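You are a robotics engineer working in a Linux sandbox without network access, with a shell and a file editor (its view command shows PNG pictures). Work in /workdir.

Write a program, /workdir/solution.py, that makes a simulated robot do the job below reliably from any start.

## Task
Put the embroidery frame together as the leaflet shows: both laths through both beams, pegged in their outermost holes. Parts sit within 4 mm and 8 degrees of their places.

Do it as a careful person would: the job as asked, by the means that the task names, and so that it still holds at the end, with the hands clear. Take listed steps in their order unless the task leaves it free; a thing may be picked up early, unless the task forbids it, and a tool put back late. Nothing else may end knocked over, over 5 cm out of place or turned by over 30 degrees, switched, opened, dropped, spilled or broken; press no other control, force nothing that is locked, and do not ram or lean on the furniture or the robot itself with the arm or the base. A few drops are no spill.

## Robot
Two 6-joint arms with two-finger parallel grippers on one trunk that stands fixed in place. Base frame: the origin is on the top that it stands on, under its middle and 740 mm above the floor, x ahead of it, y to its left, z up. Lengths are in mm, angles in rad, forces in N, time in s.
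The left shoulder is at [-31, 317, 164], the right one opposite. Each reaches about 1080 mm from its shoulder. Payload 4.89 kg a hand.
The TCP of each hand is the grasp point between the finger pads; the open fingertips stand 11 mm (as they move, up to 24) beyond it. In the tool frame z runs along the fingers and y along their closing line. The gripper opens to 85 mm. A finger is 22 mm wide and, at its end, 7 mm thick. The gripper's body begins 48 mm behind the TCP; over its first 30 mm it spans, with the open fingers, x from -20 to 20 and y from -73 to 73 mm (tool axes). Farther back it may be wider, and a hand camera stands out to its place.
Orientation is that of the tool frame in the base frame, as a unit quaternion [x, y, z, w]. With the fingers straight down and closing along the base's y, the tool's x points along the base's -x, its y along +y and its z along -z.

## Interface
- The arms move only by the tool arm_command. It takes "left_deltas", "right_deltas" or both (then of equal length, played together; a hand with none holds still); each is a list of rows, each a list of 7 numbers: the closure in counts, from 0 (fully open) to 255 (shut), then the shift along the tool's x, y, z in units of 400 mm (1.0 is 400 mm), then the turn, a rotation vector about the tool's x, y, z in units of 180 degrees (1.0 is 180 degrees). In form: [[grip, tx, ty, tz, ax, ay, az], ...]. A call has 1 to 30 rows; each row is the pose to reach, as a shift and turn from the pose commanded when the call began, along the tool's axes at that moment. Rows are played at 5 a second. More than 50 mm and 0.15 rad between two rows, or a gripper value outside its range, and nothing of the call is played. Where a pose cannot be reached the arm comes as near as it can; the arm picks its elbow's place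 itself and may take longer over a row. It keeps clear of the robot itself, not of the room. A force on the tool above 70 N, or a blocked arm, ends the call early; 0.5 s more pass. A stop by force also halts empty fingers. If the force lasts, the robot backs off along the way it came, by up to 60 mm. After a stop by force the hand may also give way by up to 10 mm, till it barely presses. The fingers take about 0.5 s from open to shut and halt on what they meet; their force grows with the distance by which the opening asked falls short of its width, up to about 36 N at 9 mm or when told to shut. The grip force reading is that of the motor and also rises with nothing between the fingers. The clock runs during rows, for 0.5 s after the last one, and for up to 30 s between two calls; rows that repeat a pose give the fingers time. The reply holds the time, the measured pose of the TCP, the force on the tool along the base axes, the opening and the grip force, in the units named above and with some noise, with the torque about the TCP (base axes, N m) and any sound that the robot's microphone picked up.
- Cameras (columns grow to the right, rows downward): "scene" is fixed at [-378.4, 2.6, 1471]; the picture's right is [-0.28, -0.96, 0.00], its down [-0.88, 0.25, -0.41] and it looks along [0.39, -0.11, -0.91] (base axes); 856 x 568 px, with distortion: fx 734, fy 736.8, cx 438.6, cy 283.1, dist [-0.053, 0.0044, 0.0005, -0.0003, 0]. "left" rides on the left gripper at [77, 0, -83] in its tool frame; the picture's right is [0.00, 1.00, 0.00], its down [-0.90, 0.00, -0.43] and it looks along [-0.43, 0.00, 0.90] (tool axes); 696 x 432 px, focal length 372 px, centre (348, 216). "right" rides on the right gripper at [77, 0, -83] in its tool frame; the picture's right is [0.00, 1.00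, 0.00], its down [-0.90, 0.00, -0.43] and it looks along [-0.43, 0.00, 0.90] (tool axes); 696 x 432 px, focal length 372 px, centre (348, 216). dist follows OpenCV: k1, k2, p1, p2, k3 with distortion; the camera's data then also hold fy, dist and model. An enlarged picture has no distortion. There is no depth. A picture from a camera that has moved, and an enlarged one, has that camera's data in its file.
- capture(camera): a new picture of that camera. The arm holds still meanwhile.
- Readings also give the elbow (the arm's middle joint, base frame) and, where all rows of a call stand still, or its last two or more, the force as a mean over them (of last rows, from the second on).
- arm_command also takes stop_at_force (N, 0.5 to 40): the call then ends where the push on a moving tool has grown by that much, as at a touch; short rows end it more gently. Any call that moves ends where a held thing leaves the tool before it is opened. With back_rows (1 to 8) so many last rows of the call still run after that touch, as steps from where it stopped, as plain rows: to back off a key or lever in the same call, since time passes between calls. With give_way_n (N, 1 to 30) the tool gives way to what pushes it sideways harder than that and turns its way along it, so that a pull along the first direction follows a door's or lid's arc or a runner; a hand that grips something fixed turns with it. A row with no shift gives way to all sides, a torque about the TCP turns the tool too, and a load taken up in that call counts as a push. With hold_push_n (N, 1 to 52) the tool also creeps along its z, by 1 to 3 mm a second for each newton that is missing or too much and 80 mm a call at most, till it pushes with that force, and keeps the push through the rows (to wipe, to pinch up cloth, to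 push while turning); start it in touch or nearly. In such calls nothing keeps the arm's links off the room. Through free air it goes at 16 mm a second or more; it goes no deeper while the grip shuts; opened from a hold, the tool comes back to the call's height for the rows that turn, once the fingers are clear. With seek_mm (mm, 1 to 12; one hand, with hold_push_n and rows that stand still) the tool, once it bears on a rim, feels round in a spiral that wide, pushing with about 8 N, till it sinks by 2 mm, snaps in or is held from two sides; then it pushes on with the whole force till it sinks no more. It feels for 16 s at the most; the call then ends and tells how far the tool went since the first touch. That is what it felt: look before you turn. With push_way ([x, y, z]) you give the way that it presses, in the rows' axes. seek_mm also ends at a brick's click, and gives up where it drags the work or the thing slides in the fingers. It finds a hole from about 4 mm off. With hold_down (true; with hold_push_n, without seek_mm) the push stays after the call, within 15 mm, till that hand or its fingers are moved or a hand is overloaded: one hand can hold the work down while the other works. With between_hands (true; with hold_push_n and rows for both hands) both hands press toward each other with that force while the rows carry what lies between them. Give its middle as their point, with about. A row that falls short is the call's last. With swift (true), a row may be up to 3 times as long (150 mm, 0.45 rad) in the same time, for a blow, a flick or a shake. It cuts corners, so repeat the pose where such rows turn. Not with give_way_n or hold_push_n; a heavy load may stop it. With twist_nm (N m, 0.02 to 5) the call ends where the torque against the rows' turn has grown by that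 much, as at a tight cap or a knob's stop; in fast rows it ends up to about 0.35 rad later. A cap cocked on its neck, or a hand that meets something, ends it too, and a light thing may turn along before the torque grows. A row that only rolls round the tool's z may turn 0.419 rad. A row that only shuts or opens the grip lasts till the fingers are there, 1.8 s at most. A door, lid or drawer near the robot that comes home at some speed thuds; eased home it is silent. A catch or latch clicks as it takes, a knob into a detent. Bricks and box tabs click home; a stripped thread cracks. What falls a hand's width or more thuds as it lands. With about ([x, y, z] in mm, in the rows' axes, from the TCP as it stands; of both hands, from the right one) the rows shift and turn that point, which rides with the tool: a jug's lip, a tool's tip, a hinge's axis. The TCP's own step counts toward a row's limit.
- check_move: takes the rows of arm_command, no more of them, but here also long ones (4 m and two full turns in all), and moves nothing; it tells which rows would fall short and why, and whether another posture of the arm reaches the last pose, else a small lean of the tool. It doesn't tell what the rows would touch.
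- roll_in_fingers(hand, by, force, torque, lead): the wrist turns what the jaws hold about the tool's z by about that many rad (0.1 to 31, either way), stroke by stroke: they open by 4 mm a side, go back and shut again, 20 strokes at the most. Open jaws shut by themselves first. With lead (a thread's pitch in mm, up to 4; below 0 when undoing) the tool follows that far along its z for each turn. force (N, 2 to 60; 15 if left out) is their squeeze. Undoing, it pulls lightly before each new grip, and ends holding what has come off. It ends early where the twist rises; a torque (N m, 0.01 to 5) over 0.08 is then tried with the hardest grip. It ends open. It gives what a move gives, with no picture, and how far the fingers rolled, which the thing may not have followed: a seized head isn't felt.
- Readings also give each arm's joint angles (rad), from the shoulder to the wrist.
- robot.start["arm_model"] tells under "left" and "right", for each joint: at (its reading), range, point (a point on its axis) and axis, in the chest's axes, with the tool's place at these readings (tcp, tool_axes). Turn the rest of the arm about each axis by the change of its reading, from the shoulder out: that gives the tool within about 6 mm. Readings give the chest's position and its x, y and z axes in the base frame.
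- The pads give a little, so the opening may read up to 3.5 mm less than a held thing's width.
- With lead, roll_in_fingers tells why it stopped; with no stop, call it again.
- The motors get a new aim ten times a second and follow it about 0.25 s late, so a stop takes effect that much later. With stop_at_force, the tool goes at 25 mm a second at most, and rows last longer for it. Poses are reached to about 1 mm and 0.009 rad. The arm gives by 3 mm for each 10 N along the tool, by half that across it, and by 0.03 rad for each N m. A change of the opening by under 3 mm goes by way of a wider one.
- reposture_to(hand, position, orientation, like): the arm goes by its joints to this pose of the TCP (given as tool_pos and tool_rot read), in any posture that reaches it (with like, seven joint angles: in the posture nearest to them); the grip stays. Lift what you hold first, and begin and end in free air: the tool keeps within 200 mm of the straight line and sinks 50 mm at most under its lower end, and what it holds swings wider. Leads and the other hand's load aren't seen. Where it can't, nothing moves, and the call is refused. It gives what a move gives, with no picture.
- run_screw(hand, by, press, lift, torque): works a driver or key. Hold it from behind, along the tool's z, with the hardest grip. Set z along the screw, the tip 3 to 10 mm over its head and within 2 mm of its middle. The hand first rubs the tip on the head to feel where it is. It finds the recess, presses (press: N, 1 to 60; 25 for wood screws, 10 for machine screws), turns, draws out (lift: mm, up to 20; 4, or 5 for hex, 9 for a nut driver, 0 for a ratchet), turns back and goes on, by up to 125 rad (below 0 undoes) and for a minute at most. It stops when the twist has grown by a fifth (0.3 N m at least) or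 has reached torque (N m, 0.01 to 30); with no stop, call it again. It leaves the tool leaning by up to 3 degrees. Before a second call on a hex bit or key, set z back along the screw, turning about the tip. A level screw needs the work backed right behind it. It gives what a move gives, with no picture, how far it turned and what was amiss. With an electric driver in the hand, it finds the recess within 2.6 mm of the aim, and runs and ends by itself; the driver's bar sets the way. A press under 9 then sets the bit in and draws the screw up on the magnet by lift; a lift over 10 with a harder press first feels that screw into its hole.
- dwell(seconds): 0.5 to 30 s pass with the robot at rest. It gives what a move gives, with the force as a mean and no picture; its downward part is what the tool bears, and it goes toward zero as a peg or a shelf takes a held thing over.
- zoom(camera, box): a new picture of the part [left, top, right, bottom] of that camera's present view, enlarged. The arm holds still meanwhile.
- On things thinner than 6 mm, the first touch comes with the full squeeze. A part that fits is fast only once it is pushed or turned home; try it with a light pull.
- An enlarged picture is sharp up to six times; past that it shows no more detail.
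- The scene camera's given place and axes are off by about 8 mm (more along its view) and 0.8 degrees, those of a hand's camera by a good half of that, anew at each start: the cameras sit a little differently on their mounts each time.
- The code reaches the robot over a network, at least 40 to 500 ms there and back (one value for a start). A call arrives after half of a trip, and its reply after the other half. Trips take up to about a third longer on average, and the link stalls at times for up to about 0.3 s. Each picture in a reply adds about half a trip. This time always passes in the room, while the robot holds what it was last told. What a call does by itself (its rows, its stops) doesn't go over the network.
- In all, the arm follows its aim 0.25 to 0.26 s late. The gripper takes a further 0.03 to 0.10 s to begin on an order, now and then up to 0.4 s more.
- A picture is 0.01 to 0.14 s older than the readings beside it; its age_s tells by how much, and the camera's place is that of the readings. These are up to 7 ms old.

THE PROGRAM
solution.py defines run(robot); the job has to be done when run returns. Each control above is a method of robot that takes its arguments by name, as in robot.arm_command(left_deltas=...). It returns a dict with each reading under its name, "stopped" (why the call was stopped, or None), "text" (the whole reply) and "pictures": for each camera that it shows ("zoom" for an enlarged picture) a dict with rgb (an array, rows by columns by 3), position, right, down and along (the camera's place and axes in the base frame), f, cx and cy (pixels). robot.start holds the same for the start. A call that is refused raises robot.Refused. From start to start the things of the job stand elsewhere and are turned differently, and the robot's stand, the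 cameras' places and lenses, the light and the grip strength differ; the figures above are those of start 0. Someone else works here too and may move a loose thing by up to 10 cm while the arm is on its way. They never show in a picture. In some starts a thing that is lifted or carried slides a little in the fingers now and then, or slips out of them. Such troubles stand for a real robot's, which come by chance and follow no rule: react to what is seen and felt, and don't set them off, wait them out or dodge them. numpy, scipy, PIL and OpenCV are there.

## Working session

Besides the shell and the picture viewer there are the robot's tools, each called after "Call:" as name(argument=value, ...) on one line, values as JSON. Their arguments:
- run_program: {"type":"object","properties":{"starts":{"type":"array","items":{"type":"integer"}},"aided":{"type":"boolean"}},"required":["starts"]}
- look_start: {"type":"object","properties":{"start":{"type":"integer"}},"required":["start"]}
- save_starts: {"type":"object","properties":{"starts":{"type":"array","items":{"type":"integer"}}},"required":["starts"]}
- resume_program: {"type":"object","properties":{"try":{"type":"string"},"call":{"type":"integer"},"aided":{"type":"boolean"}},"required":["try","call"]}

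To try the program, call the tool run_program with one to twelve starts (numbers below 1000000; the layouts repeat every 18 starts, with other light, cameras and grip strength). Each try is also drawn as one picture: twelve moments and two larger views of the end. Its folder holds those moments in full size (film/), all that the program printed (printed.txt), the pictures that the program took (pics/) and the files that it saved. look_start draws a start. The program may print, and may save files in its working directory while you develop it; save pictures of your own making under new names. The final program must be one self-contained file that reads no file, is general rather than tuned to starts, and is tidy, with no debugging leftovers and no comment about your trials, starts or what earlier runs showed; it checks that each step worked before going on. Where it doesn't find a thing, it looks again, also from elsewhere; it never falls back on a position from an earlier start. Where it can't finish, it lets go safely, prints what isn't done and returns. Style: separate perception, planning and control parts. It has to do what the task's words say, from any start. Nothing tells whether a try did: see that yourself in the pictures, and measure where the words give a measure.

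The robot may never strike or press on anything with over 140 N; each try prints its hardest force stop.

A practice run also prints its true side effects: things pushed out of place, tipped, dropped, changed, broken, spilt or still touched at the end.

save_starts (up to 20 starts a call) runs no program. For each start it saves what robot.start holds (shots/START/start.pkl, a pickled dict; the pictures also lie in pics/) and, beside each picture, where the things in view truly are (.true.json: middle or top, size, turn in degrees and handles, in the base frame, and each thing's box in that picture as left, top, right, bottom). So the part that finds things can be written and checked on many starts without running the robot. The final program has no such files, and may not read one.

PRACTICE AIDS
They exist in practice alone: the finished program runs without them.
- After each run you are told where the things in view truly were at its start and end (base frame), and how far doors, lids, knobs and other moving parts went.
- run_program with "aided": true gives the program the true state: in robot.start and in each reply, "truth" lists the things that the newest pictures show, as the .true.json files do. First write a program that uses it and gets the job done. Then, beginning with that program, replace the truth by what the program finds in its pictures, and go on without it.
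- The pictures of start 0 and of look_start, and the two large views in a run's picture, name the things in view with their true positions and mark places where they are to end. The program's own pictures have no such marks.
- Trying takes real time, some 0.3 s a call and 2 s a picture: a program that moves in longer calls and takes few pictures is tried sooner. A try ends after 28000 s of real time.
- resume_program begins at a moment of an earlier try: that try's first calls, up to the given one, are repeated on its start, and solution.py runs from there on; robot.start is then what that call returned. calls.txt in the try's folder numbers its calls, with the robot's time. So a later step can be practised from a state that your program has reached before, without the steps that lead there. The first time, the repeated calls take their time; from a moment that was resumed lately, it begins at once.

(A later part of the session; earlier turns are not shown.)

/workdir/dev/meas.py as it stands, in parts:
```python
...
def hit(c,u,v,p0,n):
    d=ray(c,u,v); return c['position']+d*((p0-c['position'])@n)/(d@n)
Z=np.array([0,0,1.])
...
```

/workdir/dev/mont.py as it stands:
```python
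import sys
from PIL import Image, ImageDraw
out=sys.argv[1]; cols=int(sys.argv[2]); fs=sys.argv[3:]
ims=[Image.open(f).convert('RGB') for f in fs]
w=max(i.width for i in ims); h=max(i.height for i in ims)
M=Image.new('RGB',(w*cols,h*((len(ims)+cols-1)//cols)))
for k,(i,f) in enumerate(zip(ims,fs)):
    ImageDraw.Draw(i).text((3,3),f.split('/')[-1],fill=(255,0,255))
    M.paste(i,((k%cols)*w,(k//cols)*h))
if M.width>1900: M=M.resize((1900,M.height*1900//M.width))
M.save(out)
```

View /workdir/dev/m1.png

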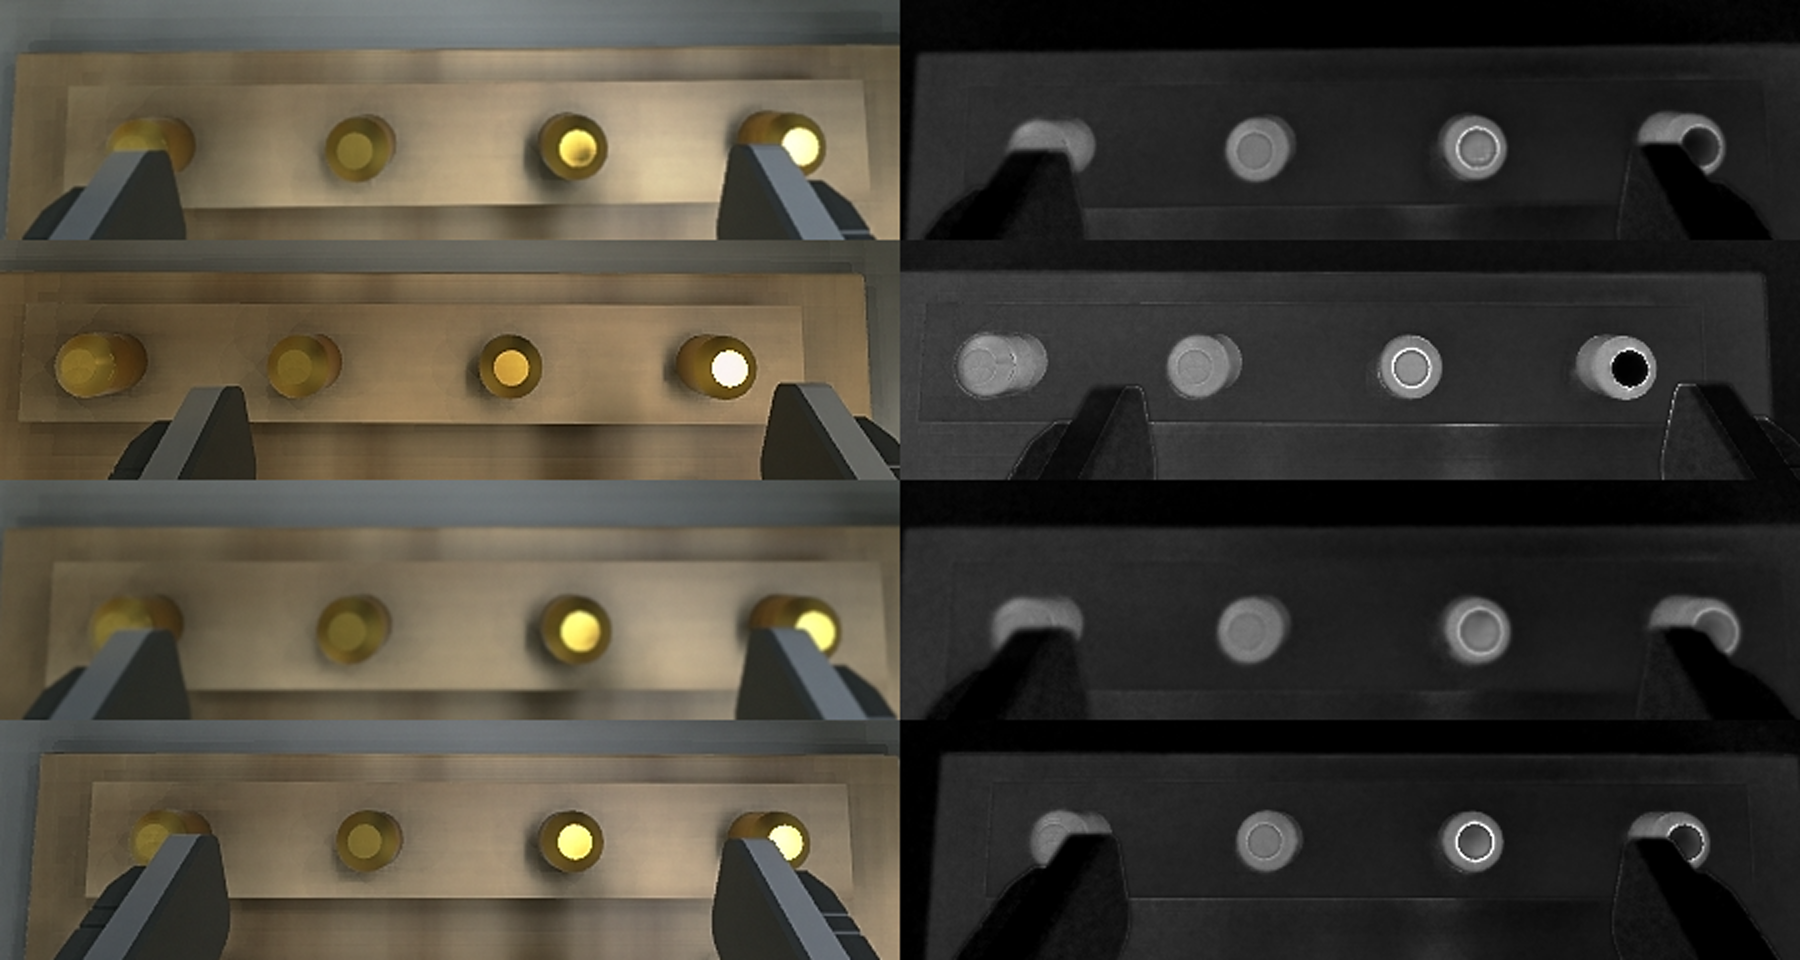

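```bash
mkdir -p /workdir/src; cd /workdir; cat > src/a_head.py <<'E'
"""Puts the embroidery frame together: two beams, two laths, four pegs."""
from dataclasses import dataclass

import cv2
import numpy as np
from scipy import ndimage
from scipy.optimize import least_squares
from scipy.spatial.transform import Rotation

# Sizes of the parts, in mm.
BEAM_LENGTH, BEAM_WIDTH, BEAM_HEIGHT = 260.0, 32.0, 26.0
LABEL_LENGTH, LABEL_WIDTH = 150.0, 22.0
SLOT_OFFSET, SLOT_Z = 95.0, 13.0
LATH_LENGTH, LATH_WIDTH, LATH_THICKNESS = 250.0, 20.0, 8.0
LATH_HOLES = np.array([-90.0, -60.0, -30.0, 30.0, 60.0, 90.0])
OUTER_HOLE, HOLE_RADIUS = 90.0, 3.3
PEG_RADIUS, PEG_HEAD, PEG_SHAFT = 7.5, 19.0, 24.0
LATH_TOP_ON_BOARD, PEG_TOP_ON_BOARD = 28.0, 53.0
LATH_TOP_IN_SLOT = 16.6
PEG_TOP_SEATED = BEAM_HEIGHT + PEG_HEAD
UP = np.array([0.0, 0.0, 1.0])


def unit(angle):
    return np.array([np.cos(angle), np.sin(angle)])


def wrap(angle, period=2 * np.pi):
    return (angle + period / 2) % period - period / 2


def at_height(xy, z):
    xy = np.asarray(xy, float)
    return np.concatenate([xy, np.full(xy.shape[:-1] + (1,), float(z))], -1)


@dataclass
class Bar:
    """Where a beam or a lath lies: its middle, the way of its length and the height of its top."""
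    centre: np.ndarray
    angle: float
    top: float = BEAM_HEIGHT

    @property
    def along(self):
        return unit(self.angle)

    @property
    def across(self):
        return unit(self.angle + np.pi / 2)

    def point(self, along, across=0.0):
        return self.centre + np.multiply.outer(along, self.along) + np.multiply.outer(across, self.across)

    def local(self, xy):
        return (np.asarray(xy)[..., :2] - self.centre) @ np.array([self.along, self.across]).T

    def facing(self, angle):
        """The same bar, with the end nearer to that way taken as its front."""
        return Bar(self.centre, angle + wrap(self.angle - angle, np.pi), self.top)

    def shifted(self, along=0.0, across=0.0):
        return Bar(self.point(along, across), self.angle, self.top)


E
cat > src/b_perception.py <<'E'
# ---------------------------------------------------------------- perception

class Camera:
    """What has been learnt about a hand camera: the error of its mount and its colour cast."""

    def __init__(self):
        self.mount = np.zeros(6)
        self.cast = None


class View:
    """One picture, with maps of its brightness and colour and the geometry to measure in it."""

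    def __init__(self, picture, camera):
        self.camera = camera
        self.f, self.centre = picture["f"], np.array([picture["cx"], picture["cy"]], float)
        self.given_position = np.array(picture["position"], float)
        self.given_axes = Rotation.from_matrix(np.array([picture[k] for k in ("right", "down", "along")]).T)
        rgb = self.undistorted(picture).astype(np.float32)
        log = np.log(rgb + 8)
        red, yellow = log[..., 0] - log[..., 1], log[..., 1] - log[..., 2]
        if camera.cast is None:
            camera.cast = np.median(red), np.median(yellow)
        self.grey = rgb.mean(2)
        self.light = np.log(self.grey + 8)
        self.red, self.yellow = red - camera.cast[0], yellow - camera.cast[1]

    def undistorted(self, picture):
        rgb = np.asarray(picture["rgb"])
        if not np.any(picture.get("dist", 0)):
            return rgb
        pinhole = np.array([[self.f, 0, self.centre[0]], [0, self.f, self.centre[1]], [0, 0, 1]])
        lens = pinhole.copy()
        lens[1, 1] = picture.get("fy", self.f)
        return cv2.undistort(rgb, lens, np.array(picture["dist"], float), None, pinhole)

    def pose(self, mount=None):
        mount = self.camera.mount if mount is None else mount
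        axes = self.given_axes * Rotation.from_rotvec(mount[3:])
        return self.given_position + self.given_axes.apply(mount[:3]), axes.as_matrix()

    def project(self, points, mount=None):
        position, axes = self.pose(mount)
        seen = (points - position) @ axes
        return self.f * seen[..., :2] / np.maximum(seen[..., 2:], 1.0) + self.centre

    def on_plane(self, pixels, z):
        position, axes = self.pose()
        rays = at_height((pixels - self.centre) / self.f, 1.0) @ axes.T
        return (position + rays * (z - position[2]) / rays[..., 2:])[..., :2]

    def pixels_per_mm(self, point):
        position, axes = self.pose()
        return self.f / max((point - position) @ axes[:, 2], 1.0)

    @staticmethod
    def at_pixels(channel, pixels):
        """Values between the pixels; nan outside the picture."""
        return ndimage.map_coordinates(channel, [pixels[..., 1], pixels[..., 0]], order=1, cval=np.nan)

    def sample(self, channel, xy, z):
        return self.at_pixels(channel, self.project(at_height(xy, z)))


def grid(area):
    """Points 1 mm apart over (x from, x to, y from, y to)."""
    xs, ys = np.arange(area[0], area[1]), np.arange(area[2], area[3])
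    return np.stack(np.meshgrid(xs, ys, indexing="ij"), -1).astype(float)


def around(xy, reach):
    return xy[0] - reach, xy[0] + reach, xy[1] - reach, xy[1] + reach


def circle(count):
    return unit(np.arange(count) * 2 * np.pi / count).T


def mean_seen(values, least=0.3):
    """Mean of the values that lie in the picture; nan if these are too few."""
    seen = np.isfinite(values)
    return values[seen].mean() if seen.mean() >= least else np.nan


def edge_offsets(channel, pixels, normals, reach):
    """How far along each normal the channel falls most steeply, and by how much it falls there."""
    step = max(0.25, reach / 24)
    offsets = np.arange(-reach - 4 * step, reach + 4.1 * step, step)
    profiles = View.at_pixels(channel, pixels[:, None] + offsets[:, None] * normals[:, None])
    inside = np.isfinite(profiles).all(1)
    fall = -ndimage.gaussian_filter1d(np.nan_to_num(profiles), 0.7 / step, order=1, axis=1, mode="nearest") / step
    peak = np.argmax(fall[:, 2:-2], 1) + 2
    before, top, after = (fall[np.arange(len(peak)), peak + k] for k in (-1, 0, 1))
    real = inside & (top > before) & (top >= after) & (top > 0)
    fine = 0.5 * (before - after) / np.minimum(before - 2 * top + after, -1e-9)
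    return offsets[peak] + np.clip(fine, -1, 1) * step, np.where(real, top, 0.0)


def fit_outline(channel, outline, guess, reaches):
    """Lays an outline on the edges where the channel falls outward.

    outline(values) gives pixels and their outward normals. Returns the values, how much wider than
    the outline the edges lie (pixels) and which of the points found an edge that agrees.
    """
    values, swell, agree = np.array(guess, float), 0.0, None
    for reach in reaches:
        pixels, normals = outline(values)
        offsets, strength = edge_offsets(channel, pixels, normals, reach)
        usable = strength > 0.15 * np.percentile(strength, 80)
        if usable.sum() < len(values) + 4:
            return values, swell, np.zeros(len(pixels), bool)
        slopes = [((outline(values + d)[0] - pixels) * normals).sum(1) / 1e-3 for d in np.eye(len(values)) * 1e-3]
        system = np.column_stack(slopes + [np.ones(len(pixels))])
        weights = usable.astype(float)
        for scale in np.geomspace(reach, max(0.35, reach / 8), 6):
            weighted = system * weights[:, None]
            change = np.linalg.solve(weighted.T @ system + 1e-2 * np.eye(system.shape[1]), weighted.T @ offsets)
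            misses = offsets - system @ change
            weights = usable / (1 + (misses / scale) ** 2) ** 2
        values, swell = values + change[:-1], change[-1]
        agree = usable & (np.abs(misses) < max(0.8, reach / 4))
    return values, swell, agree


def flat_outline(view, points, normals, z):
    """Pixels and normals in the picture of an outline that lies level at that height."""
    pixels = view.project(at_height(points, z))
    tangents = view.project(at_height(points + 0.1 * normals[:, ::-1] * [-1, 1], z)) - pixels
    outward = view.project(at_height(points + 0.1 * normals, z)) - pixels
    turned = tangents[:, ::-1] * [1, -1]
    turned *= np.sign((turned * outward).sum(1))[:, None]
    return pixels, turned / np.maximum(np.linalg.norm(turned, axis=1), 1e-9)[:, None]


def measure_hole(view, xy, z):
    """The middle of the hole near xy, or None if no whole hole shows there."""
    ring, scale = circle(28), view.pixels_per_mm(at_height(xy, z))
    centre, swell, agree = fit_outline(
        -view.grey, lambda c: flat_outline(view, c + HOLE_RADIUS * ring, ring, z), xy,
        [max(2.0, 2.2 * scale), max(1.5, 1.2 * scale)])
    depth = np.median(view.sample(view.light, centre + 5.5 * ring, z)) - np.median(
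        view.sample(view.light, centre + 1.5 * ring, z))
    good = agree.mean() > 0.7 and abs(swell / scale) < 0.9 and depth > 0.2 and np.linalg.norm(centre - xy) < 3.5
    return centre if good else None


def find_holes(view, z, area):
    """Middles of all round dark spots of a hole's size on that level."""
    points = grid(area)
    light = ndimage.gaussian_filter(np.nan_to_num(view.sample(view.light, points, z)), 1.0)
    rim = np.min([np.roll(light, np.round(6 * d).astype(int), (0, 1)) for d in circle(8)], 0)
    depth = np.where(light > 1, rim - light, 0)
    spots = points[(depth > 0.25) & (depth == ndimage.maximum_filter(depth, 9))]
    holes = [measure_hole(view, spot, z) for spot in spots]
    return np.array([hole for hole in holes if hole is not None]).reshape(-1, 2)


def label_edges():
    """Points on the edge of a beam's label and their normals, in the beam's own axes."""
    length, width = np.arange(-72, 73, 3.0), np.arange(-8.5, 9, 1.0)
    points, normals = [], []
    for side in (-1, 1):
        points += [(s, side * LABEL_WIDTH / 2) for s in length] + [(side * LABEL_LENGTH / 2, t) for t in width]
        normals += [(0, side)] * len(length) + [(side, 0)] * len(width)
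    return np.array(points), np.array(normals, float)


def measure_beam(view, guess):
    """The beam near the guess, by its label; None unless both sides and an end of the label show."""
    points, normals = label_edges()

    def outline(values):
        bar = Bar(values[:2], values[2] / 100)
        return flat_outline(view, bar.point(*points.T), normals @ np.array([bar.along, bar.across]), guess.top)

    scale = view.pixels_per_mm(at_height(guess.centre, guess.top))
    values, swell, agree = fit_outline(view.grey, outline, [*guess.centre, 100 * guess.angle],
                                       [6 * scale, 3 * scale, max(2.0, scale)])
    beam = Bar(values[:2], values[2] / 100, guess.top)
    sides = min(agree[normals[:, 1] == side].mean() for side in (-1, 1))
    ends = [side for side in (-1, 1) if agree[normals[:, 0] == side].mean() > 0.6]
    if sides < 0.35 or not ends or abs(swell / scale) > 1.2:
        return None
    label = mean_seen(view.sample(view.red, beam.point(np.arange(-70.0, 71, 5)), beam.top))
    wood = [mean_seen(view.sample(view.red, beam.point(end * np.arange(78.0, 86)), beam.top)) for end in ends]
    return beam if max(wood) - label > 0.08 else None


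def find_beams(view, area):
    """All beams that lie label up in the area."""
    points = grid(area)
    light = np.nan_to_num(view.sample(view.light, points, BEAM_HEIGHT)).astype(np.float32)
    narrow = cv2.morphologyEx(light, cv2.MORPH_TOPHAT, cv2.getStructuringElement(cv2.MORPH_ELLIPSE, (29, 29)))
    pale = np.nan_to_num(view.sample(view.red, points, BEAM_HEIGHT), nan=1.0) < 0.12
    regions, _ = ndimage.label(ndimage.binary_opening((narrow > 0.2) & pale, np.ones((9, 9))))
    beams = []
    for number, box in enumerate(ndimage.find_objects(regions), 1):
        blob = points[box][regions[box] == number]
        if not 1000 < len(blob) < 4500:
            continue
        way = np.linalg.eigh(np.cov(blob.T))[1][:, 1]
        bar = Bar(blob.mean(0), np.arctan2(way[1], way[0]))
        extent = bar.local(blob)[:, 0]
        for middle in (extent.min() + LABEL_LENGTH / 2, extent.max() - LABEL_LENGTH / 2):
            beam = measure_beam(view, bar.shifted(middle))
            if beam and all(np.linalg.norm(beam.centre - other.centre) > 20 for other in beams):
                beams.append(beam)
                break
    return beams


def lath_through(holes, stations, top):
    """The level lath that has these holes at these distances from its middle."""
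    way = np.polyfit(stations, holes, 1)[0]
    angle = np.arctan2(way[1], way[0])
    return Bar(holes.mean(0) - stations.mean() * unit(angle), angle, top)


def measure_lath(view, guess, stations=LATH_HOLES):
    """The lath near the guess, by its holes; None unless three of them show."""
    found = [(s, measure_hole(view, guess.point(s), guess.top)) for s in stations]
    found = [(s, hole) for s, hole in found if hole is not None]
    if len(found) < 3:
        return None
    return lath_through(np.array([hole for _, hole in found]), np.array([s for s, _ in found]), guess.top)


def find_laths(view, top, area, least=5):
    """All laths that lie level with their top at that height."""
    holes = find_holes(view, top, area)
    apart = np.linalg.norm(holes[:, None] - holes, axis=2)
    laths = []
    for first, second in np.argwhere(np.abs(apart - 60) < 3):
        way = holes[second] - holes[first]
        for station in (30.0, -30.0):
            guess = Bar(holes[first], np.arctan2(way[1], way[0]), top).shifted(-station)
            misses = np.linalg.norm(guess.point(LATH_HOLES)[:, None] - holes, axis=2)
            hit = misses.min(1) < 2 + 0.03 * np.abs(LATH_HOLES - station)
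            if hit.sum() >= least:
                laths.append((hit.sum(), lath_through(holes[misses.argmin(1)[hit]], LATH_HOLES[hit], top)))
    kept = []
    for _, lath in sorted(laths, key=lambda entry: -entry[0]):
        if not any(abs(other.local(lath.centre)[1]) < 8 and abs(wrap(other.angle - lath.angle, np.pi)) < 0.1
                   for other in kept):
            kept.append(lath)
    return kept


def head_outline(view, top, axis=UP):
    """The silhouette of the head of a peg with that top and that axis."""
    side = np.cross(axis, [0.3, 0.9, 0.1])
    side /= np.linalg.norm(side)
    ring = circle(60) @ np.array([side, np.cross(axis, side)])
    rims = [(4.0, 0.0), (PEG_RADIUS, 3.0), (PEG_RADIUS, PEG_HEAD)]
    pixels = view.project(np.concatenate([top + radius * ring - depth * axis for radius, depth in rims]))
    normals = circle(48)
    return pixels[np.argmax(normals @ pixels.T, 1)], normals


def measure_peg(view, xy, top):
    """Where the upright peg near xy stands, or None."""
    scale = view.pixels_per_mm(at_height(xy, top))
    centre, swell, agree = fit_outline(view.yellow, lambda c: head_outline(view, at_height(c, top)), xy,
                                       [2.8 * scale, 2 * scale, max(2.0, scale)])
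    brass = np.median(view.sample(view.yellow, centre + 5.8 * circle(16), top - 1.5))
    return centre if agree.mean() > 0.6 and abs(swell / scale) < 1.3 and brass > 0.6 else None


def find_brass(view, z, area):
    """Middles of brass-coloured spots of about a peg's size."""
    points = grid(area)
    yellow = np.nan_to_num(view.sample(view.yellow, points, z))
    brass = ndimage.binary_fill_holes(ndimage.binary_closing(yellow > 0.72, np.ones((3, 3))))
    regions, count = ndimage.label(ndimage.binary_opening(brass, np.ones((5, 5))))
    blobs = [points[regions == number] for number in range(1, count + 1)]
    return [blob.mean(0) for blob in blobs if 110 < len(blob) < 700]


def find_pegs(view, top, area):
    pegs = [measure_peg(view, spot, top) for spot in find_brass(view, top - PEG_HEAD / 2 - 1, area)]
    return [peg for peg in pegs if peg is not None]


def hole_sightings(view, area):
    """(place, height, pixel) of every hole that shows in a beam or in a lath on the board."""
    bars = [(beam, (-SLOT_OFFSET, SLOT_OFFSET)) for beam in find_beams(view, area)]
    bars += [(lath, LATH_HOLES) for lath in find_laths(view, LATH_TOP_ON_BOARD, area)]
    holes = [(measure_hole(view, bar.point(s), bar.top), bar.top) for bar, stations in bars for s in stations]
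    return [(hole, z, view.project(at_height(hole, z))) for hole, z in holes if hole is not None]


def calibrate(views, area):
    """Corrects the camera's mount so that the views agree on the holes; gives the misfit in pixels."""
    camera = views[0].camera
    places, sightings = [], []
    for number, view in enumerate(views):
        taken = set()
        for hole, z, pixel in hole_sightings(view, area):
            apart = [np.inf if k in taken or p[2] != z else np.linalg.norm(p[:2] - hole) for k, p in enumerate(places)]
            if min(apart, default=np.inf) > 14:
                places.append(at_height(hole, z))
                apart.append(0.0)
            taken.add(int(np.argmin(apart)))
            sightings.append((number, int(np.argmin(apart)), *pixel))
    sightings, places = np.array(sightings).reshape(-1, 4), np.array(places).reshape(-1, 3)
    seen_in, which = sightings[:, 0].astype(int), sightings[:, 1].astype(int)
    shared = np.bincount(which, minlength=1)[which] > 1
    if shared.sum() < 12:
        return np.inf
    spread = np.array([15, 15, 15, 0.05, 0.05, 0.05])

    def misses(values):
        points = np.column_stack([values[6:].reshape(-1, 2), places[:, 2]])[which]
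        pixels = np.zeros((len(which), 2))
        for number, view in enumerate(views):
            pixels[seen_in == number] = view.project(points[seen_in == number], values[:6] * spread)
        return np.concatenate([(pixels - sightings[:, 2:]).ravel(), 0.2 * values[:6]])

    values = np.concatenate([camera.mount / spread, places[:, :2].ravel()])
    for loss, scale in (("soft_l1", 2.0), ("cauchy", 0.5)):
        values = least_squares(misses, values, loss=loss, f_scale=scale, x_scale="jac", max_nfev=40).x
    camera.mount = values[:6] * spread
    return np.median(np.linalg.norm(misses(values)[:-6].reshape(-1, 2), axis=1)[shared])


E
cat > dev/t_perc.py <<'E'
import sys,pickle,time,numpy as np
exec(open('/workdir/src/a_head.py').read()+open('/workdir/src/b_perception.py').read())
np.set_printoptions(precision=2,suppress=True,linewidth=200)
AREA=(-100,340,-340,380)
for s in sys.argv[1:]:
    S=pickle.load(open(f'/workdir/runs/{s}/survey.pkl','rb'))
    cam=Camera(); V=[View(v[1],cam) for v in S if v[0]=='right']
    t=time.time(); r=calibrate(V,AREA); m1=cam.mount.copy(); r2=calibrate(V,AREA)
    print(s,'misfit',round(r,3),round(r2,3),'mount',m1[:3],m1[3:]*1000,cam.mount[:3],cam.mount[3:]*1000,'t',round(time.time()-t,1))
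    for k,v in enumerate(V):
        B=sorted(find_beams(v,AREA),key=lambda b:b.centre[1]); L=sorted(find_laths(v,28.,AREA),key=lambda b:b.centre[1]); P=sorted(find_pegs(v,53.,AREA),key=lambda p:p[0])
        f=lambda b:'(%.2f %.2f %.2f)'%(*b.centre,np.degrees(b.facing(0).angle))
        print('  ',k,'B',*map(f,B),'L',*map(f,L),'P',*['(%.1f %.1f)'%tuple(p) for p in P])
E
python3 dev/t_perc.py 008_start1 008_start7 008_start17
```

```text
008_start1 misfit 0.083 0.097 mount [ 3.96 -0.92  1.17] [-1.48  3.91  8.57] [ 3.93 -0.94  1.06] [-1.45  3.92  8.74] t 2.5
   0 B (83.12 149.59 -20.99) L (109.00 -211.50 0.01) (108.94 -159.54 -0.04) P
   1 B (83.03 149.12 -20.97) (127.84 298.62 1.15) L P
   2 B L (109.02 -211.48 0.04) (108.97 -159.53 0.02) P (84.2 -269.4) (134.0 -269.2) (184.0 -269.0)
   3 B (83.25 149.16 -20.98) (128.01 298.70 1.21) L P
   4 B (83.07 149.15 -20.98) L P
   5 B L (108.96 -211.55 0.01) (108.93 -159.50 0.04) P (133.9 -269.5) (183.7 -269.4)
   6 B L P (83.4 -269.3) (134.3 -269.5)
008_start7 misfit 0.062 0.074 mount [-3.77 -2.28 -4.92] [-5.3  -7.92  6.26] [-3.78 -2.25 -4.77] [-5.17 -7.75  6.43] t 2.7
   0 B (124.24 146.28 -4.55) L (131.77 -213.13 -0.66) (132.44 -161.19 -0.71) P
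   1 B (124.31 146.06 -4.49) (91.96 298.25 3.38) L P
   2 B L (131.72 -213.11 -0.74) (132.37 -161.17 -0.72) P (56.2 -269.9) (106.1 -270.5) (156.0 -271.0) (205.8 -271.7)
   3 B (124.49 145.86 -4.52) (92.19 297.92 3.40) L P
   4 B (124.47 146.28 -4.49) L P
   5 B L (131.77 -213.21 -0.72) (132.40 -161.20 -0.71) P (106.0 -270.7)
   6 B L P (55.9 -270.2) (105.8 -270.7) (155.6 -271.6) (205.4 -272.2)
008_start17 misfit 0.057 0.077 mount [  1.23   3.88 -11.21] [12.95 -3.02 -7.05] [  1.24   3.82 -11.17] [12.83 -2.98 -6.93] t 2.4
   0 B (128.88 141.64 -22.67) L (107.62 -211.42 -0.01) (107.57 -159.47 0.00) P
   1 B (129.17 141.56 -22.58) (81.81 291.22 10.14) L P
   2 B L (107.65 -211.45 0.06) (107.60 -159.46 0.06) P (33.0 -269.1) (82.8 -269.4) (132.7 -269.1) (182.6 -269.0)
   3 B (129.14 141.24 -22.56) (81.70 290.90 10.16) L P
   4 B (129.16 141.42 -22.54) L P
   5 B L (107.63 -211.38 0.05) (107.59 -159.46 0.05) P (132.6 -269.1) (182.2 -269.1)
   6 B L P (82.4 -269.3) (133.0 -269.3)
```

```bash
cd /workdir; cat > src/d_control.py <<'E'
# ------------------------------------------------------------------- control

class Trouble(Exception):
    """A step did not work."""


class Hand:
    """Moves one arm and its gripper, keeps track of what was commanded, and takes its pictures."""

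    ROWS_A_CALL = 30

    def __init__(self, robot, name):
        self.robot, self.name = robot, name
        self.reading = robot.start
        self.camera = Camera()
        self.grip = 0
        self.aim = np.zeros(6)
        self.aim = self.pose

    def read(self, key):
        return self.reading[f"{self.name}_{key}"]

    @property
    def pose(self):
        return pose_from(self.read("tool_pos"), self.read("tool_rot"), self.aim[YAW])

    @property
    def force(self):
        return np.array(self.read("contact_force"))

    @property
    def gap(self):
        return self.read("finger_gap")

    def rows(self, poses):
        back = turn_of(self.aim).inv()
        return [[self.grip, *map(float, back.apply(pose[:3] - self.aim[:3]) / 400),
                 *map(float, (back * turn_of(pose)).as_rotvec() / np.pi)] for pose in poses]

    def play(self, poses, **options):
        """Plays the poses as rows; gives False if something stopped the arm on the way."""
        for first in range(0, len(poses), self.ROWS_A_CALL):
            part = poses[first:first + self.ROWS_A_CALL]
            self.reading = self.robot.arm_command(**{f"{self.name}_deltas": self.rows(part)}, **options)
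            if self.reading["stopped"]:
                self.aim = nearest_on_path([self.aim, *part], self.pose)
                return False
            self.aim = np.array(part[-1])
        return True

    def travel(self, *goals, step=45.0):
        """Goes through free air, by way of these poses."""
        self.aim[:3] = self.pose[:3]
        if not self.play(path_through([self.aim, *goals], step) + [goals[-1]], ):
            raise Trouble(f"the {self.name} arm was stopped on its way: {self.reading['stopped']}")
        if np.linalg.norm(self.pose[:3] - goals[-1][:3]) > 6:
            raise Trouble(f"the {self.name} arm did not get to {np.round(goals[-1][:3])}")

    def shift(self, change, step=10.0, limit=None):
        """Moves by that much from where it is aimed; gives False if the push grew by more than the limit."""
        goal = self.aim + np.pad(change, (0, 6 - len(change)))
        options = {} if limit is None else {"stop_at_force": float(limit)}
        return self.play(path_through([self.aim, goal], step) + [goal], **options)

    def settle(self, goal, within=0.35, lever=60.0, tries=5):
        """Corrects the aim until the measured pose is at the goal; lever (mm) weighs its turn."""
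        weights = np.array([1, 1, 1, lever, lever, lever])
        for _ in range(tries):
            error = goal - self.pose
            if np.abs(error * weights).max() < within:
                return True
            self.shift(error)
        return np.abs((goal - self.pose) * weights).max() < within

    def set_gap(self, gap):
        """Opens or shuts the fingers; 0 grips as hard as they can."""
        self.grip = int(round(np.interp(gap, FINGER_GAPS, FINGER_COUNTS)))
        self.play([self.aim] * 3)
        return self.gap

    def felt(self, seconds=0.6):
        """The mean force on the tool at rest."""
        self.reading = self.robot.dwell(seconds=seconds)
        return self.force

    def look(self):
        return View(self.robot.capture(camera=self.name)["pictures"][self.name], self.camera)


E
cat > src/c_planning.py <<'E'
# ------------------------------------------------------------------ planning

# A pose of the tool is x, y, z, yaw, lean, roll. With no turn the fingers point down and close
# along y, and the camera is on the -x side; a lean tips the wrist away from the camera's side.
YAW, LEAN = 3, 4
FINGERS_DOWN = Rotation.from_euler("y", np.pi)
FINGER_GAPS = (0.0, 8.6, 18.5, 28.6, 38.5, 52.4, 65.1, 85.0)
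FINGER_COUNTS = (255, 230, 200, 170, 140, 100, 60, 0)
FINGER_LENGTHS = (23.8, 24.3, 24.2, 23.6, 22.6, 20.7, 17.6, 11.2)
FINGER_WIDTH = 22.0


def pose_at(x, y, z, yaw, lean=0.0):
    """A pose from a place in mm and turns in degrees."""
    return np.array([x, y, z, np.radians(yaw), np.radians(lean), 0.0])


def turn_of(pose):
    return Rotation.from_euler("z", pose[YAW]) * FINGERS_DOWN * Rotation.from_euler("YX", pose[LEAN:])


def pose_from(position, quaternion, near_yaw):
    yaw, lean, roll = (Rotation.from_quat(quaternion) * FINGERS_DOWN.inv()).as_euler("ZYX")
    return np.array([*position, near_yaw + wrap(yaw - near_yaw), lean, -roll])


def raised(pose, by):
    return pose + [0, 0, by, 0, 0, 0]


def path_through(poses, step):
    """Rows along straight legs between the poses, at most step mm and a matching turn apart."""
    rows = []
    for start, end in zip(poses, poses[1:]):
        change = end - start
        turn = np.linalg.norm(change[YAW:]) / min(0.13, 0.004 * step)
        count = max(1, int(np.ceil(max(np.linalg.norm(change[:3]) / step, turn))))
        rows += [start + change * k / count for k in range(1, count + 1)]
    return rows


def nearest_on_path(poses, pose):
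    """The pose on the path that is nearest to this one, or this one if it is well off the path."""
    fine = np.concatenate([np.linspace(start, end, 60) for start, end in zip(poses, poses[1:])])
    apart = np.linalg.norm((fine - pose) * [1, 1, 1, 20, 20, 20], axis=1)
    return fine[np.argmin(apart)] if apart.min() < 6 else pose


def grasp_pose(xy, tip_z, yaw, lean, gap):
    """The pose that puts the ends of the fingers, at that gap, over xy with their lowest corner at tip_z."""
    pose = np.array([*xy, tip_z + abs(np.sin(lean)) * FINGER_WIDTH / 2, yaw, lean, 0.0])
    pose[:3] -= turn_of(pose).apply([0, 0, np.interp(gap, FINGER_GAPS, FINGER_LENGTHS)])
    return pose


def carried(pose, bar, goal):
    """The pose that takes a bar, held in this pose, to the goal."""
    moved = pose.copy()
    moved[:2] = goal.point(*bar.local(pose))
    moved[2] += goal.top - bar.top
    moved[YAW] += goal.angle - bar.angle
    return moved


E
cat > dev/dbg.py <<'E'
import pickle,time
np.set_printoptions(precision=2,suppress=True,linewidth=220)
class Spy:
    def __init__(s,r): s._r=r; s.start=r.start; s.Refused=r.Refused; s.n=0; s.truth=None; s.t=0; s.pics=[]
    def __getattr__(s,k):
        f=getattr(s._r,k)
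        def g(**kw):
            o=f(**kw); s.n+=1; s.t=o.get('t',s.t)
            if 'truth' in o: s.truth=o['truth']
            if k in('capture','zoom'): s.pics.append((s.n,list(o['pictures'].values())[0]))
            return o
        return g
def fb(b): return None if b is None else '(%.2f %.2f %.2fd z%.1f)'%(*b.centre,np.degrees(b.angle),b.top)
def fp(p): return '[%.2f %.2f %.2f | %.2f %.2f %.2f]'%(*p[:3],*np.degrees(p[3:]))
def tr(robot,name):
    T=robot.truth or []
    T=T['things'] if isinstance(T,dict) else T
    return [(t['centre'],t['yaw'],t['tilt']) for t in T if name in t['name']]
E
cat > dev/e1.py <<'E'
AREA=(-100,340,-340,380)
def survey(robot):
    L,R=Hand(robot,'left'),Hand(robot,'right')
    up=lambda h: np.array([*h.pose[:2],350,0,0,0])
    L.travel(up(L),pose_at(220,80,350,-90),pose_at(120,120,350,-90),pose_at(-60,140,350,-90),pose_at(-300,250,350,-90))
    R.travel(up(R),pose_at(400,-420,350,45),pose_at(280,-150,350,90))
    V=[]
    for p in (pose_at(150,-100,180,90,35),pose_at(200,100,330,180,10),pose_at(130,220,220,90,20),pose_at(150,200,230,0,25),pose_at(130,120,130,-90,25)):
        R.travel(p); V.append(R.look())
    print('cal',calibrate(V,AREA),R.camera.mount)
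    return L,R,V
def lay(R,beam,goal,robot,ref=None):
    beam=beam.facing(0)
    g=grasp_pose(beam.centre,8,beam.angle,0,32)
    R.travel(np.array([*R.pose[:2],max(R.pose[2],120),*R.aim[3:]]),raised(g,90)); R.set_gap(50)
    beam=measure_beam(R.look(),beam); print('hover',fb(beam))
    g=grasp_pose(beam.centre,8,beam.angle,0,32)
    R.travel(raised(g,25)); R.settle(raised(g,25),.5); print('desc',R.shift([0,0,-25],limit=6),fp(R.pose-g))
    print('gap',R.set_gap(0),R.force,fp(R.pose-g))
    beam=measure_beam(R.look(),beam); print('held',fb(beam)); p0=R.pose
    t=carried(p0,beam,goal)
    R.travel(raised(p0,5),raised(t,5),step=20); R.settle(raised(t,5)); R.shift([0,0,-5],limit=6); print('down',fp(R.pose-t),R.force)
    for k in range(4):
        v=R.look(); b=measure_beam(v,goal)
        if ref is not None:
            a=measure_beam(v,ref); print('  ref',fb(a))
        print('  now',fb(b),fp(R.pose))
        if abs(goal.local(b.centre)).max()<.35 and abs(b.angle-goal.angle)<.005: break
        R.shift(carried(R.pose,b,goal)-R.pose)
    print('open',R.set_gap(38)); v=R.look(); b=measure_beam(v,goal); print('released',fb(b))
    R.shift([0,0,60],step=20); v=R.look(); b=measure_beam(v,goal); print('left',fb(b),tr(robot,'beam'))
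    return b
def run(robot):
    robot=Spy(robot); L,R,V=survey(robot)
    B=sorted(find_beams(V[3],AREA),key=lambda b:b.centre[1]); print(*map(fb,B))
    a=lay(R,B[0],Bar(np.array([90.,136]),0),robot)
    b=lay(R,B[1],a.shifted(0,48),robot,a)
    mid=a.shifted(0,24); g=grasp_pose(mid.centre,5,mid.angle,0,64)
    R.set_gap(85); R.travel(raised(g,25)); R.settle(raised(g,25)); print(R.shift([0,0,-25],limit=6)); print('squeeze',R.set_gap(0),R.force)
    v=R.look(); print(fb(measure_beam(v,mid.shifted(0,-16))),fb(measure_beam(v,mid.shifted(0,16))))
    R.set_gap(85); R.shift([0,0,100],step=25); v=R.look(); print(*map(fb,find_beams(v,AREA)),'|',fb(measure_beam(v,mid.shifted(0,-16))),fb(measure_beam(v,mid.shifted(0,16))),tr(robot,'beam'))
    pickle.dump((R.camera.mount,R.camera.cast,robot.n),open('state.pkl','wb')); print('calls',robot.n,robot.t)
E
cat > mk.sh <<'E'
#!/bin/sh
cd /workdir; cat src/a_head.py src/b_perception.py src/c_planning.py src/d_control.py "$@" > solution.py
E
chmod +x mk.sh; ./mk.sh dev/dbg.py dev/e1.py; python3 - <<'E'
exec(open('/workdir/solution.py').read())
p=np.array([1,2,3,.7,.3,.1]); print(pose_from(p[:3],turn_of(p).as_quat(),0)); print(turn_of(pose_at(0,0,0,0,25)).as_matrix())
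E
```

```text
[1.  2.  3.  0.7 0.3 0.1]
[[-0.91  0.   -0.42]
 [ 0.    1.    0.  ]
 [ 0.42  0.   -0.91]]
```

Call:
run_program(starts=[1,7], aided=true)

```text
start 1: the program crashed; ended at 58 s after 38 calls; force stops 0; side effects: none; picture: runs/009_start1/film.png
truly, at the start (base frame, mm): frame beam middle [82.0, 149.0, 13.0], turned -111.0 degrees; frame beam middle [127.0, 298.0, 13.0], turned -89.0 degrees; frame lath middle [108.0, -160.0, 24.0], turned -90.0 degrees; frame lath middle [108.0, -212.0, 24.0], turned -90.0 degrees; brass peg middle [33.0, -270.0, 32.0], turned 90.0 degrees; brass peg middle [83.0, -270.0, 32.0], turned 90.0 degrees; brass peg middle [133.0, -270.0, 32.0], turned 90.0 degrees; brass peg middle [183.0, -270.0, 32.0], turned 90.0 degrees; frame leaflet middle [410.0, 156.0, 133.0], turned -98.0 degrees; yellow t-shirt middle [322.0, -444.0, 9.0], its own corners (two of the hem, then the upper outer ends) [[388.0, -323.0, 2.0], [381.0, -324.0, 16.0], [459.0, -425.0, 9.0], [468.0, -435.0, 10.0]], the middle of its top edge [226.0, -347.0, 23.0], 32% lying open
truly, at the end (base frame, mm): frame beam middle [89.0, 136.0, 13.0], turned -90.0 degrees; frame beam middle [99.0, 250.0, 13.0], turned -86.0 degrees; frame lath middle [108.0, -160.0, 24.0], turned -90.0 degrees; frame lath middle [108.0, -212.0, 24.0], turned -90.0 degrees; frame leaflet middle [410.0, 156.0, 133.0], turned -98.0 degrees; pink scarf middle [345.0, 508.0, 18.0], its own corners [[384.0, 483.0, 1.0], [445.0, 590.0, 1.0], [250.0, 601.0, 1.0], [215.0, 441.0, 1.0]], 37% lying open; brass pressure washer middle [168.0, 300.0, -323.0], turned 90.0 degrees; disc middle [168.0, 240.0, -325.0], turned 90.0 degrees; cone spring middle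 [228.0, 300.0, -319.0], turned 90.0 degrees; black thumb nut middle [228.0, 240.0, -320.0], turned 90.0 degrees; disc middle [168.0, 180.0, -325.0], turned 90.0 degrees; peg board middle [198.0, 240.0, -332.0], turned -90.0 degrees
cal 0.048143528368406054 [ 3.97 -0.39  1.15 -0.    0.    0.01]
(83.24 149.20 159.05d z26.0) (128.04 298.71 -178.80d z26.0)
hover (83.57 149.06 -20.97d z26.0)
desc True [0.43 -0.56 -0.26 | 0.10 -0.02 0.11]
gap 32.1 [0.3 0.6 0.4] [0.33 -0.76 -0.26 | 0.10 -0.04 0.23]
held (83.45 148.99 -20.93d z26.0)
down [-0.96 -0.22 0.00 | -0.18 0.16 0.35] [-0.5  0.3 -2. ]
  now (89.37 135.44 -0.12d z26.0) [89.70 135.30 31.00 | -0.12 0.11 0.57]
  now (90.13 136.13 -0.12d z26.0) [90.40 135.70 31.30 | -0.12 0.23 0.34]
open 37.4
released (89.90 136.06 -0.03d z26.0)
left (90.02 136.16 -0.04d z26.0) [([89.0, 136.0, 13.0], -90.0, 0), ([127.0, 298.0, 13.0], -89.0, 0)]
hover (128.29 298.49 1.19d z26.0)
Traceback (most recent call last):
  File "solution.py", line 598, in run
    b=lay(R,B[1],a.shifted(0,48),robot,a)
  File "solution.py", line 579, in lay
    R.travel(raised(g,25)); R.settle(raised(g,25),.5); print('desc',R.shift([0,0,-25],limit=6),fp(R.pose-g))
    ~~~~~~~~^^^^^^^^^^^^^^
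  File "solution.py", line 511, in travel
    raise Trouble(f"the {self.name} arm did not get to {np.round(goals[-1][:3])}")
<run_path>.Trouble: the right arm did not get to [128. 298.  56.]

start 7: the program crashed; ended at 58 s after 37 calls; force stops 0; side effects: none; picture: runs/009_start7/film.png
truly, at the start (base frame, mm): frame beam middle [124.0, 145.0, 13.0], turned -95.0 degrees; frame beam middle [92.0, 297.0, 13.0], turned -87.0 degrees; frame lath middle [132.0, -162.0, 24.0], turned -91.0 degrees; frame lath middle [131.0, -214.0, 24.0], turned -91.0 degrees; brass peg middle [56.0, -271.0, 32.0], turned 89.0 degrees; brass peg middle [106.0, -272.0, 32.0], turned 89.0 degrees; brass peg middle [156.0, -272.0, 32.0], turned 89.0 degrees; brass peg middle [206.0, -273.0, 32.0], turned 89.0 degrees; frame leaflet middle [389.0, -23.0, 133.0], turned -90.0 degrees; lath board middle [131.0, -217.0, 17.0], turned -91.0 degrees
truly, at the end (base frame, mm): frame beam middle [90.0, 135.0, 13.0], turned -90.0 degrees; frame beam middle [92.0, 297.0, 13.0], turned -87.0 degrees; frame lath middle [132.0, -162.0, 24.0], turned -91.0 degrees; frame lath middle [131.0, -214.0, 24.0], turned -91.0 degrees; brass peg middle [156.0, -272.0, 32.0], turned 89.0 degrees; brass peg middle [206.0, -273.0, 32.0], turned 89.0 degrees; pink scarf middle [345.0, 508.0, 18.0], its own corners [[384.0, 483.0, 1.0], [445.0, 590.0, 1.0], [250.0, 601.0, 1.0], [215.0, 441.0, 1.0]], 37% lying open; frame leaflet middle [389.0, -23.0, 133.0], turned -90.0 degrees
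cal 0.02676507702087153 [-4.09 -2.03 -4.84 -0.   -0.01  0.01]
(124.30 145.91 175.54d z26.0) (91.96 297.95 -176.59d z26.0)
hover (124.32 146.15 -4.51d z26.0)
desc True [0.08 0.65 0.64 | 0.04 0.45 0.13]
gap 32.1 [-1.   0.   0.3] [0.08 0.55 0.74 | 0.04 0.45 0.13]
held (124.67 147.48 -4.53d z26.0)
down [-0.79 -0.20 0.60 | -0.17 -0.11 -0.13] [ 0.2  0.4 -1.1]
  now (89.28 136.00 -0.03d z26.0) [89.00 135.00 32.60 | -0.11 0.34 0.00]
  now (90.20 136.50 -0.01d z26.0) [89.80 135.50 32.20 | -0.11 0.34 0.00]
  now (90.20 136.50 -0.02d z26.0) [89.80 135.50 32.20 | -0.11 0.34 0.00]
  now (89.71 135.19 -0.02d z26.0) [89.50 134.20 32.20 | -0.11 0.34 0.00]
open 37.5
released (90.24 136.36 -0.04d z26.0)
left (90.15 136.13 -0.02d z26.0) [([90.0, 135.0, 13.0], -90.0, 0), ([92.0, 297.0, 13.0], -87.0, 0)]
Traceback (most recent call last):
  File "solution.py", line 598, in run
    b=lay(R,B[1],a.shifted(0,48),robot,a)
  File "solution.py", line 576, in lay
    R.travel(np.array([*R.pose[:2],max(R.pose[2],120),*R.aim[3:]]),raised(g,90)); R.set_gap(50)
    ~~~~~~~~^^^^^^^^^^^^^^^^^^^^^^^^^^^^^^^^^^^^^^^^^^^^^^^^^^^^^^^^^^^^^^^^^^^^
  File "solution.py", line 511, in travel
    raise Trouble(f"the {self.name} arm did not get to {np.round(goals[-1][:3])}")
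<run_path>.Trouble: the right arm did not get to [ 92. 298. 121.]
```

```bash
cd /workdir; tail -5 runs/009_start1/calls.txt | cut -c1-600; tail -3 runs/009_start7/calls.txt | cut -c1-600; ls runs/009_start1/film; python3 dev/mont.py dev/m1.png 2 $(ls runs/009_start1/film/* | tail -2) $(ls runs/009_start7/film/* | tail -2)
```

```text
34 53.3 s capture
35 55.3 s arm_command
36 56.8 s arm_command
37 56.9 s capture
38 58.2 s arm_command
35 55.6 s arm_command
36 55.8 s capture
37 57.7 s arm_command
00_0s.png
01_7s.png
02_12s.png
03_18s.png
04_25s.png
05_33s.png
06_33s.png
07_40s.png
08_45s.png
09_51s.png
10_57s.png
11_58s.png
```

View /workdir/dev/m1.png

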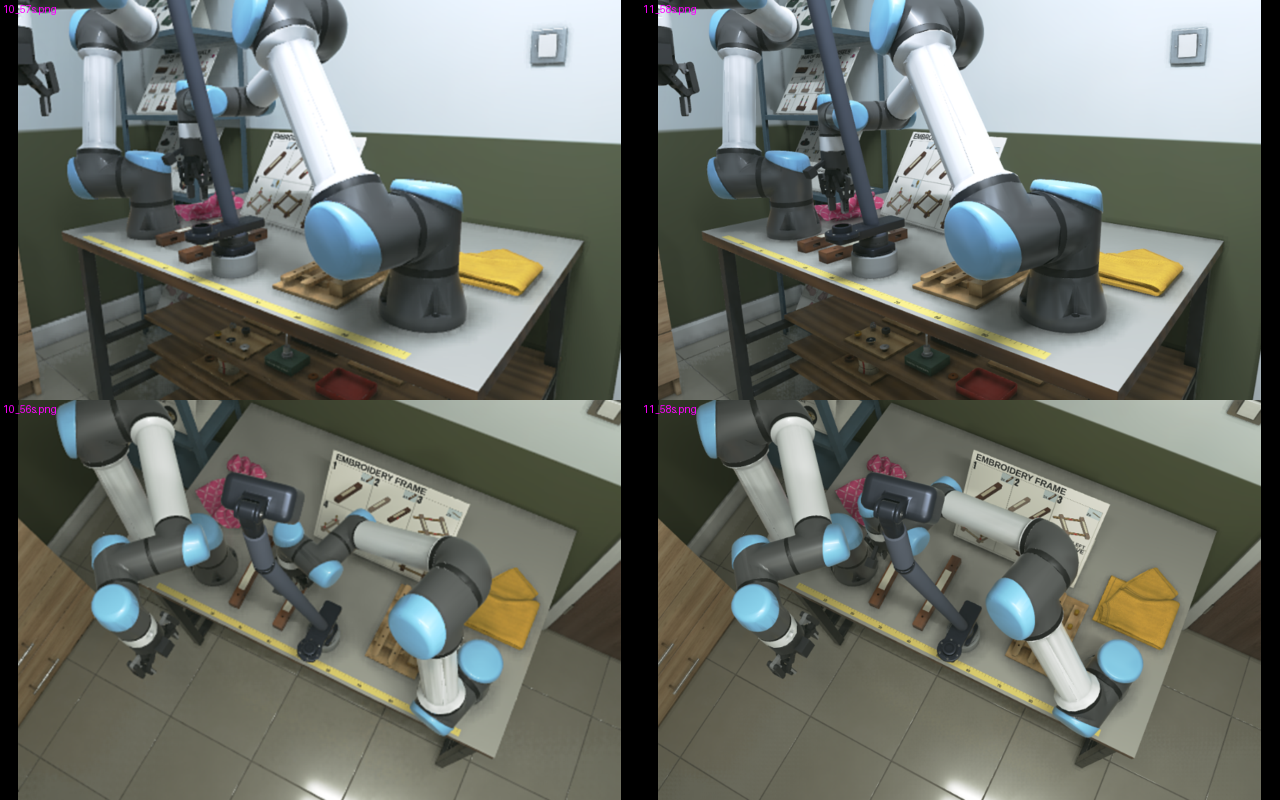

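```bash
cd /workdir; cat > dev/e2.py <<'E'
def chk(H,p):
    try: t=H.robot.check_move(**{H.name+'_deltas':H.rows([p])})['text']
    except H.robot.Refused as e: t='REFUSED '+str(e)
    return t
def ok(H,p): return 'every row is in reach' in chk(H,p)
def run(robot):
    robot=Spy(robot)
    L,R=Hand(robot,'left'),Hand(robot,'right')
    up=lambda h: np.array([*h.pose[:2],350,0,0,0])
    L.travel(up(L),pose_at(220,80,350,-90),pose_at(120,120,350,-90),pose_at(-60,140,350,-90),pose_at(-300,250,350,-90))
    R.travel(up(R),pose_at(400,-420,350,45),pose_at(280,-150,350,90),pose_at(200,200,150,0)); R.set_gap(45)
    print(chk(R,grasp_pose([92,298],8,0,0,32)))
    for yaw,lean in((0,0),(0,20),(0,35),(180,0),(180,-20)):
        R.travel(pose_at(200,200,150,yaw,lean))
        print('yaw',yaw,'lean',lean)
        for x in(60,100,140,170,200):
            s=''
            for z in(8,90):
                lo,hi=230,358
                for k in range(4):
                    m=(lo+hi)/2
                    if ok(R,grasp_pose([x,m],z,np.radians(yaw),np.radians(lean),32)): lo=m
                    else: hi=m
                s+=' z%d: %d'%(z,lo)
            print('  x',x,s)
E
./mk.sh dev/dbg.py dev/e2.py
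```

```text
(no output)
```

Call:
run_program(starts=[7])

```text
start 7: the program ran to its end; ended at 69 s after 210 calls; force stops 0; side effects: none; picture: runs/010_start7/film.png
truly, at the start (base frame, mm): frame beam middle [124.0, 145.0, 13.0], turned -95.0 degrees; frame beam middle [92.0, 297.0, 13.0], turned -87.0 degrees; frame lath middle [132.0, -162.0, 24.0], turned -91.0 degrees; frame lath middle [131.0, -214.0, 24.0], turned -91.0 degrees; brass peg middle [56.0, -271.0, 32.0], turned 89.0 degrees; brass peg middle [106.0, -272.0, 32.0], turned 89.0 degrees; brass peg middle [156.0, -272.0, 32.0], turned 89.0 degrees; brass peg middle [206.0, -273.0, 32.0], turned 89.0 degrees; frame leaflet middle [389.0, -23.0, 133.0], turned -90.0 degrees; lath board middle [131.0, -217.0, 17.0], turned -91.0 degrees
truly, at the end (base frame, mm): frame beam middle [124.0, 145.0, 13.0], turned -95.0 degrees; frame beam middle [92.0, 297.0, 13.0], turned -87.0 degrees; frame lath middle [132.0, -162.0, 24.0], turned -91.0 degrees; frame lath middle [131.0, -214.0, 24.0], turned -91.0 degrees; frame leaflet middle [389.0, -23.0, 133.0], turned -90.0 degrees; pink scarf middle [345.0, 508.0, 18.0], its own corners [[384.0, 483.0, 1.0], [445.0, 590.0, 1.0], [250.0, 601.0, 1.0], [215.0, 441.0, 1.0]], 37% lying open
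right hand would fall short: row 1 (row 1: the arm would meet the robot's body; short by 35.0 mm and 0.0 rad; no clear posture reaches the last pose from here)
yaw 0 lean 0
  x 60  z8: 262 z90: 278
  x 100  z8: 270 z90: 286
  x 140  z8: 286 z90: 326
  x 170  z8: 326 z90: 350
  x 200  z8: 342 z90: 350
yaw 0 lean 20
  x 60  z8: 262 z90: 278
  x 100  z8: 270 z90: 302
  x 140  z8: 326 z90: 350
  x 170  z8: 350 z90: 350
  x 200  z8: 350 z90: 350
yaw 0 lean 35
  x 60  z8: 262 z90: 286
  x 100  z8: 278 z90: 318
  x 140  z8: 334 z90: 350
  x 170  z8: 350 z90: 350
  x 200  z8: 350 z90: 350
yaw 180 lean 0
  x 60  z8: 262 z90: 278
  x 100  z8: 262 z90: 286
  x 140  z8: 286 z90: 326
  x 170  z8: 350 z90: 350
  x 200  z8: 350 z90: 350
yaw 180 lean -20
  x 60  z8: 262 z90: 278
  x 100  z8: 270 z90: 302
  x 140  z8: 326 z90: 350
  x 170  z8: 350 z90: 350
  x 200  z8: 350 z90: 350
```

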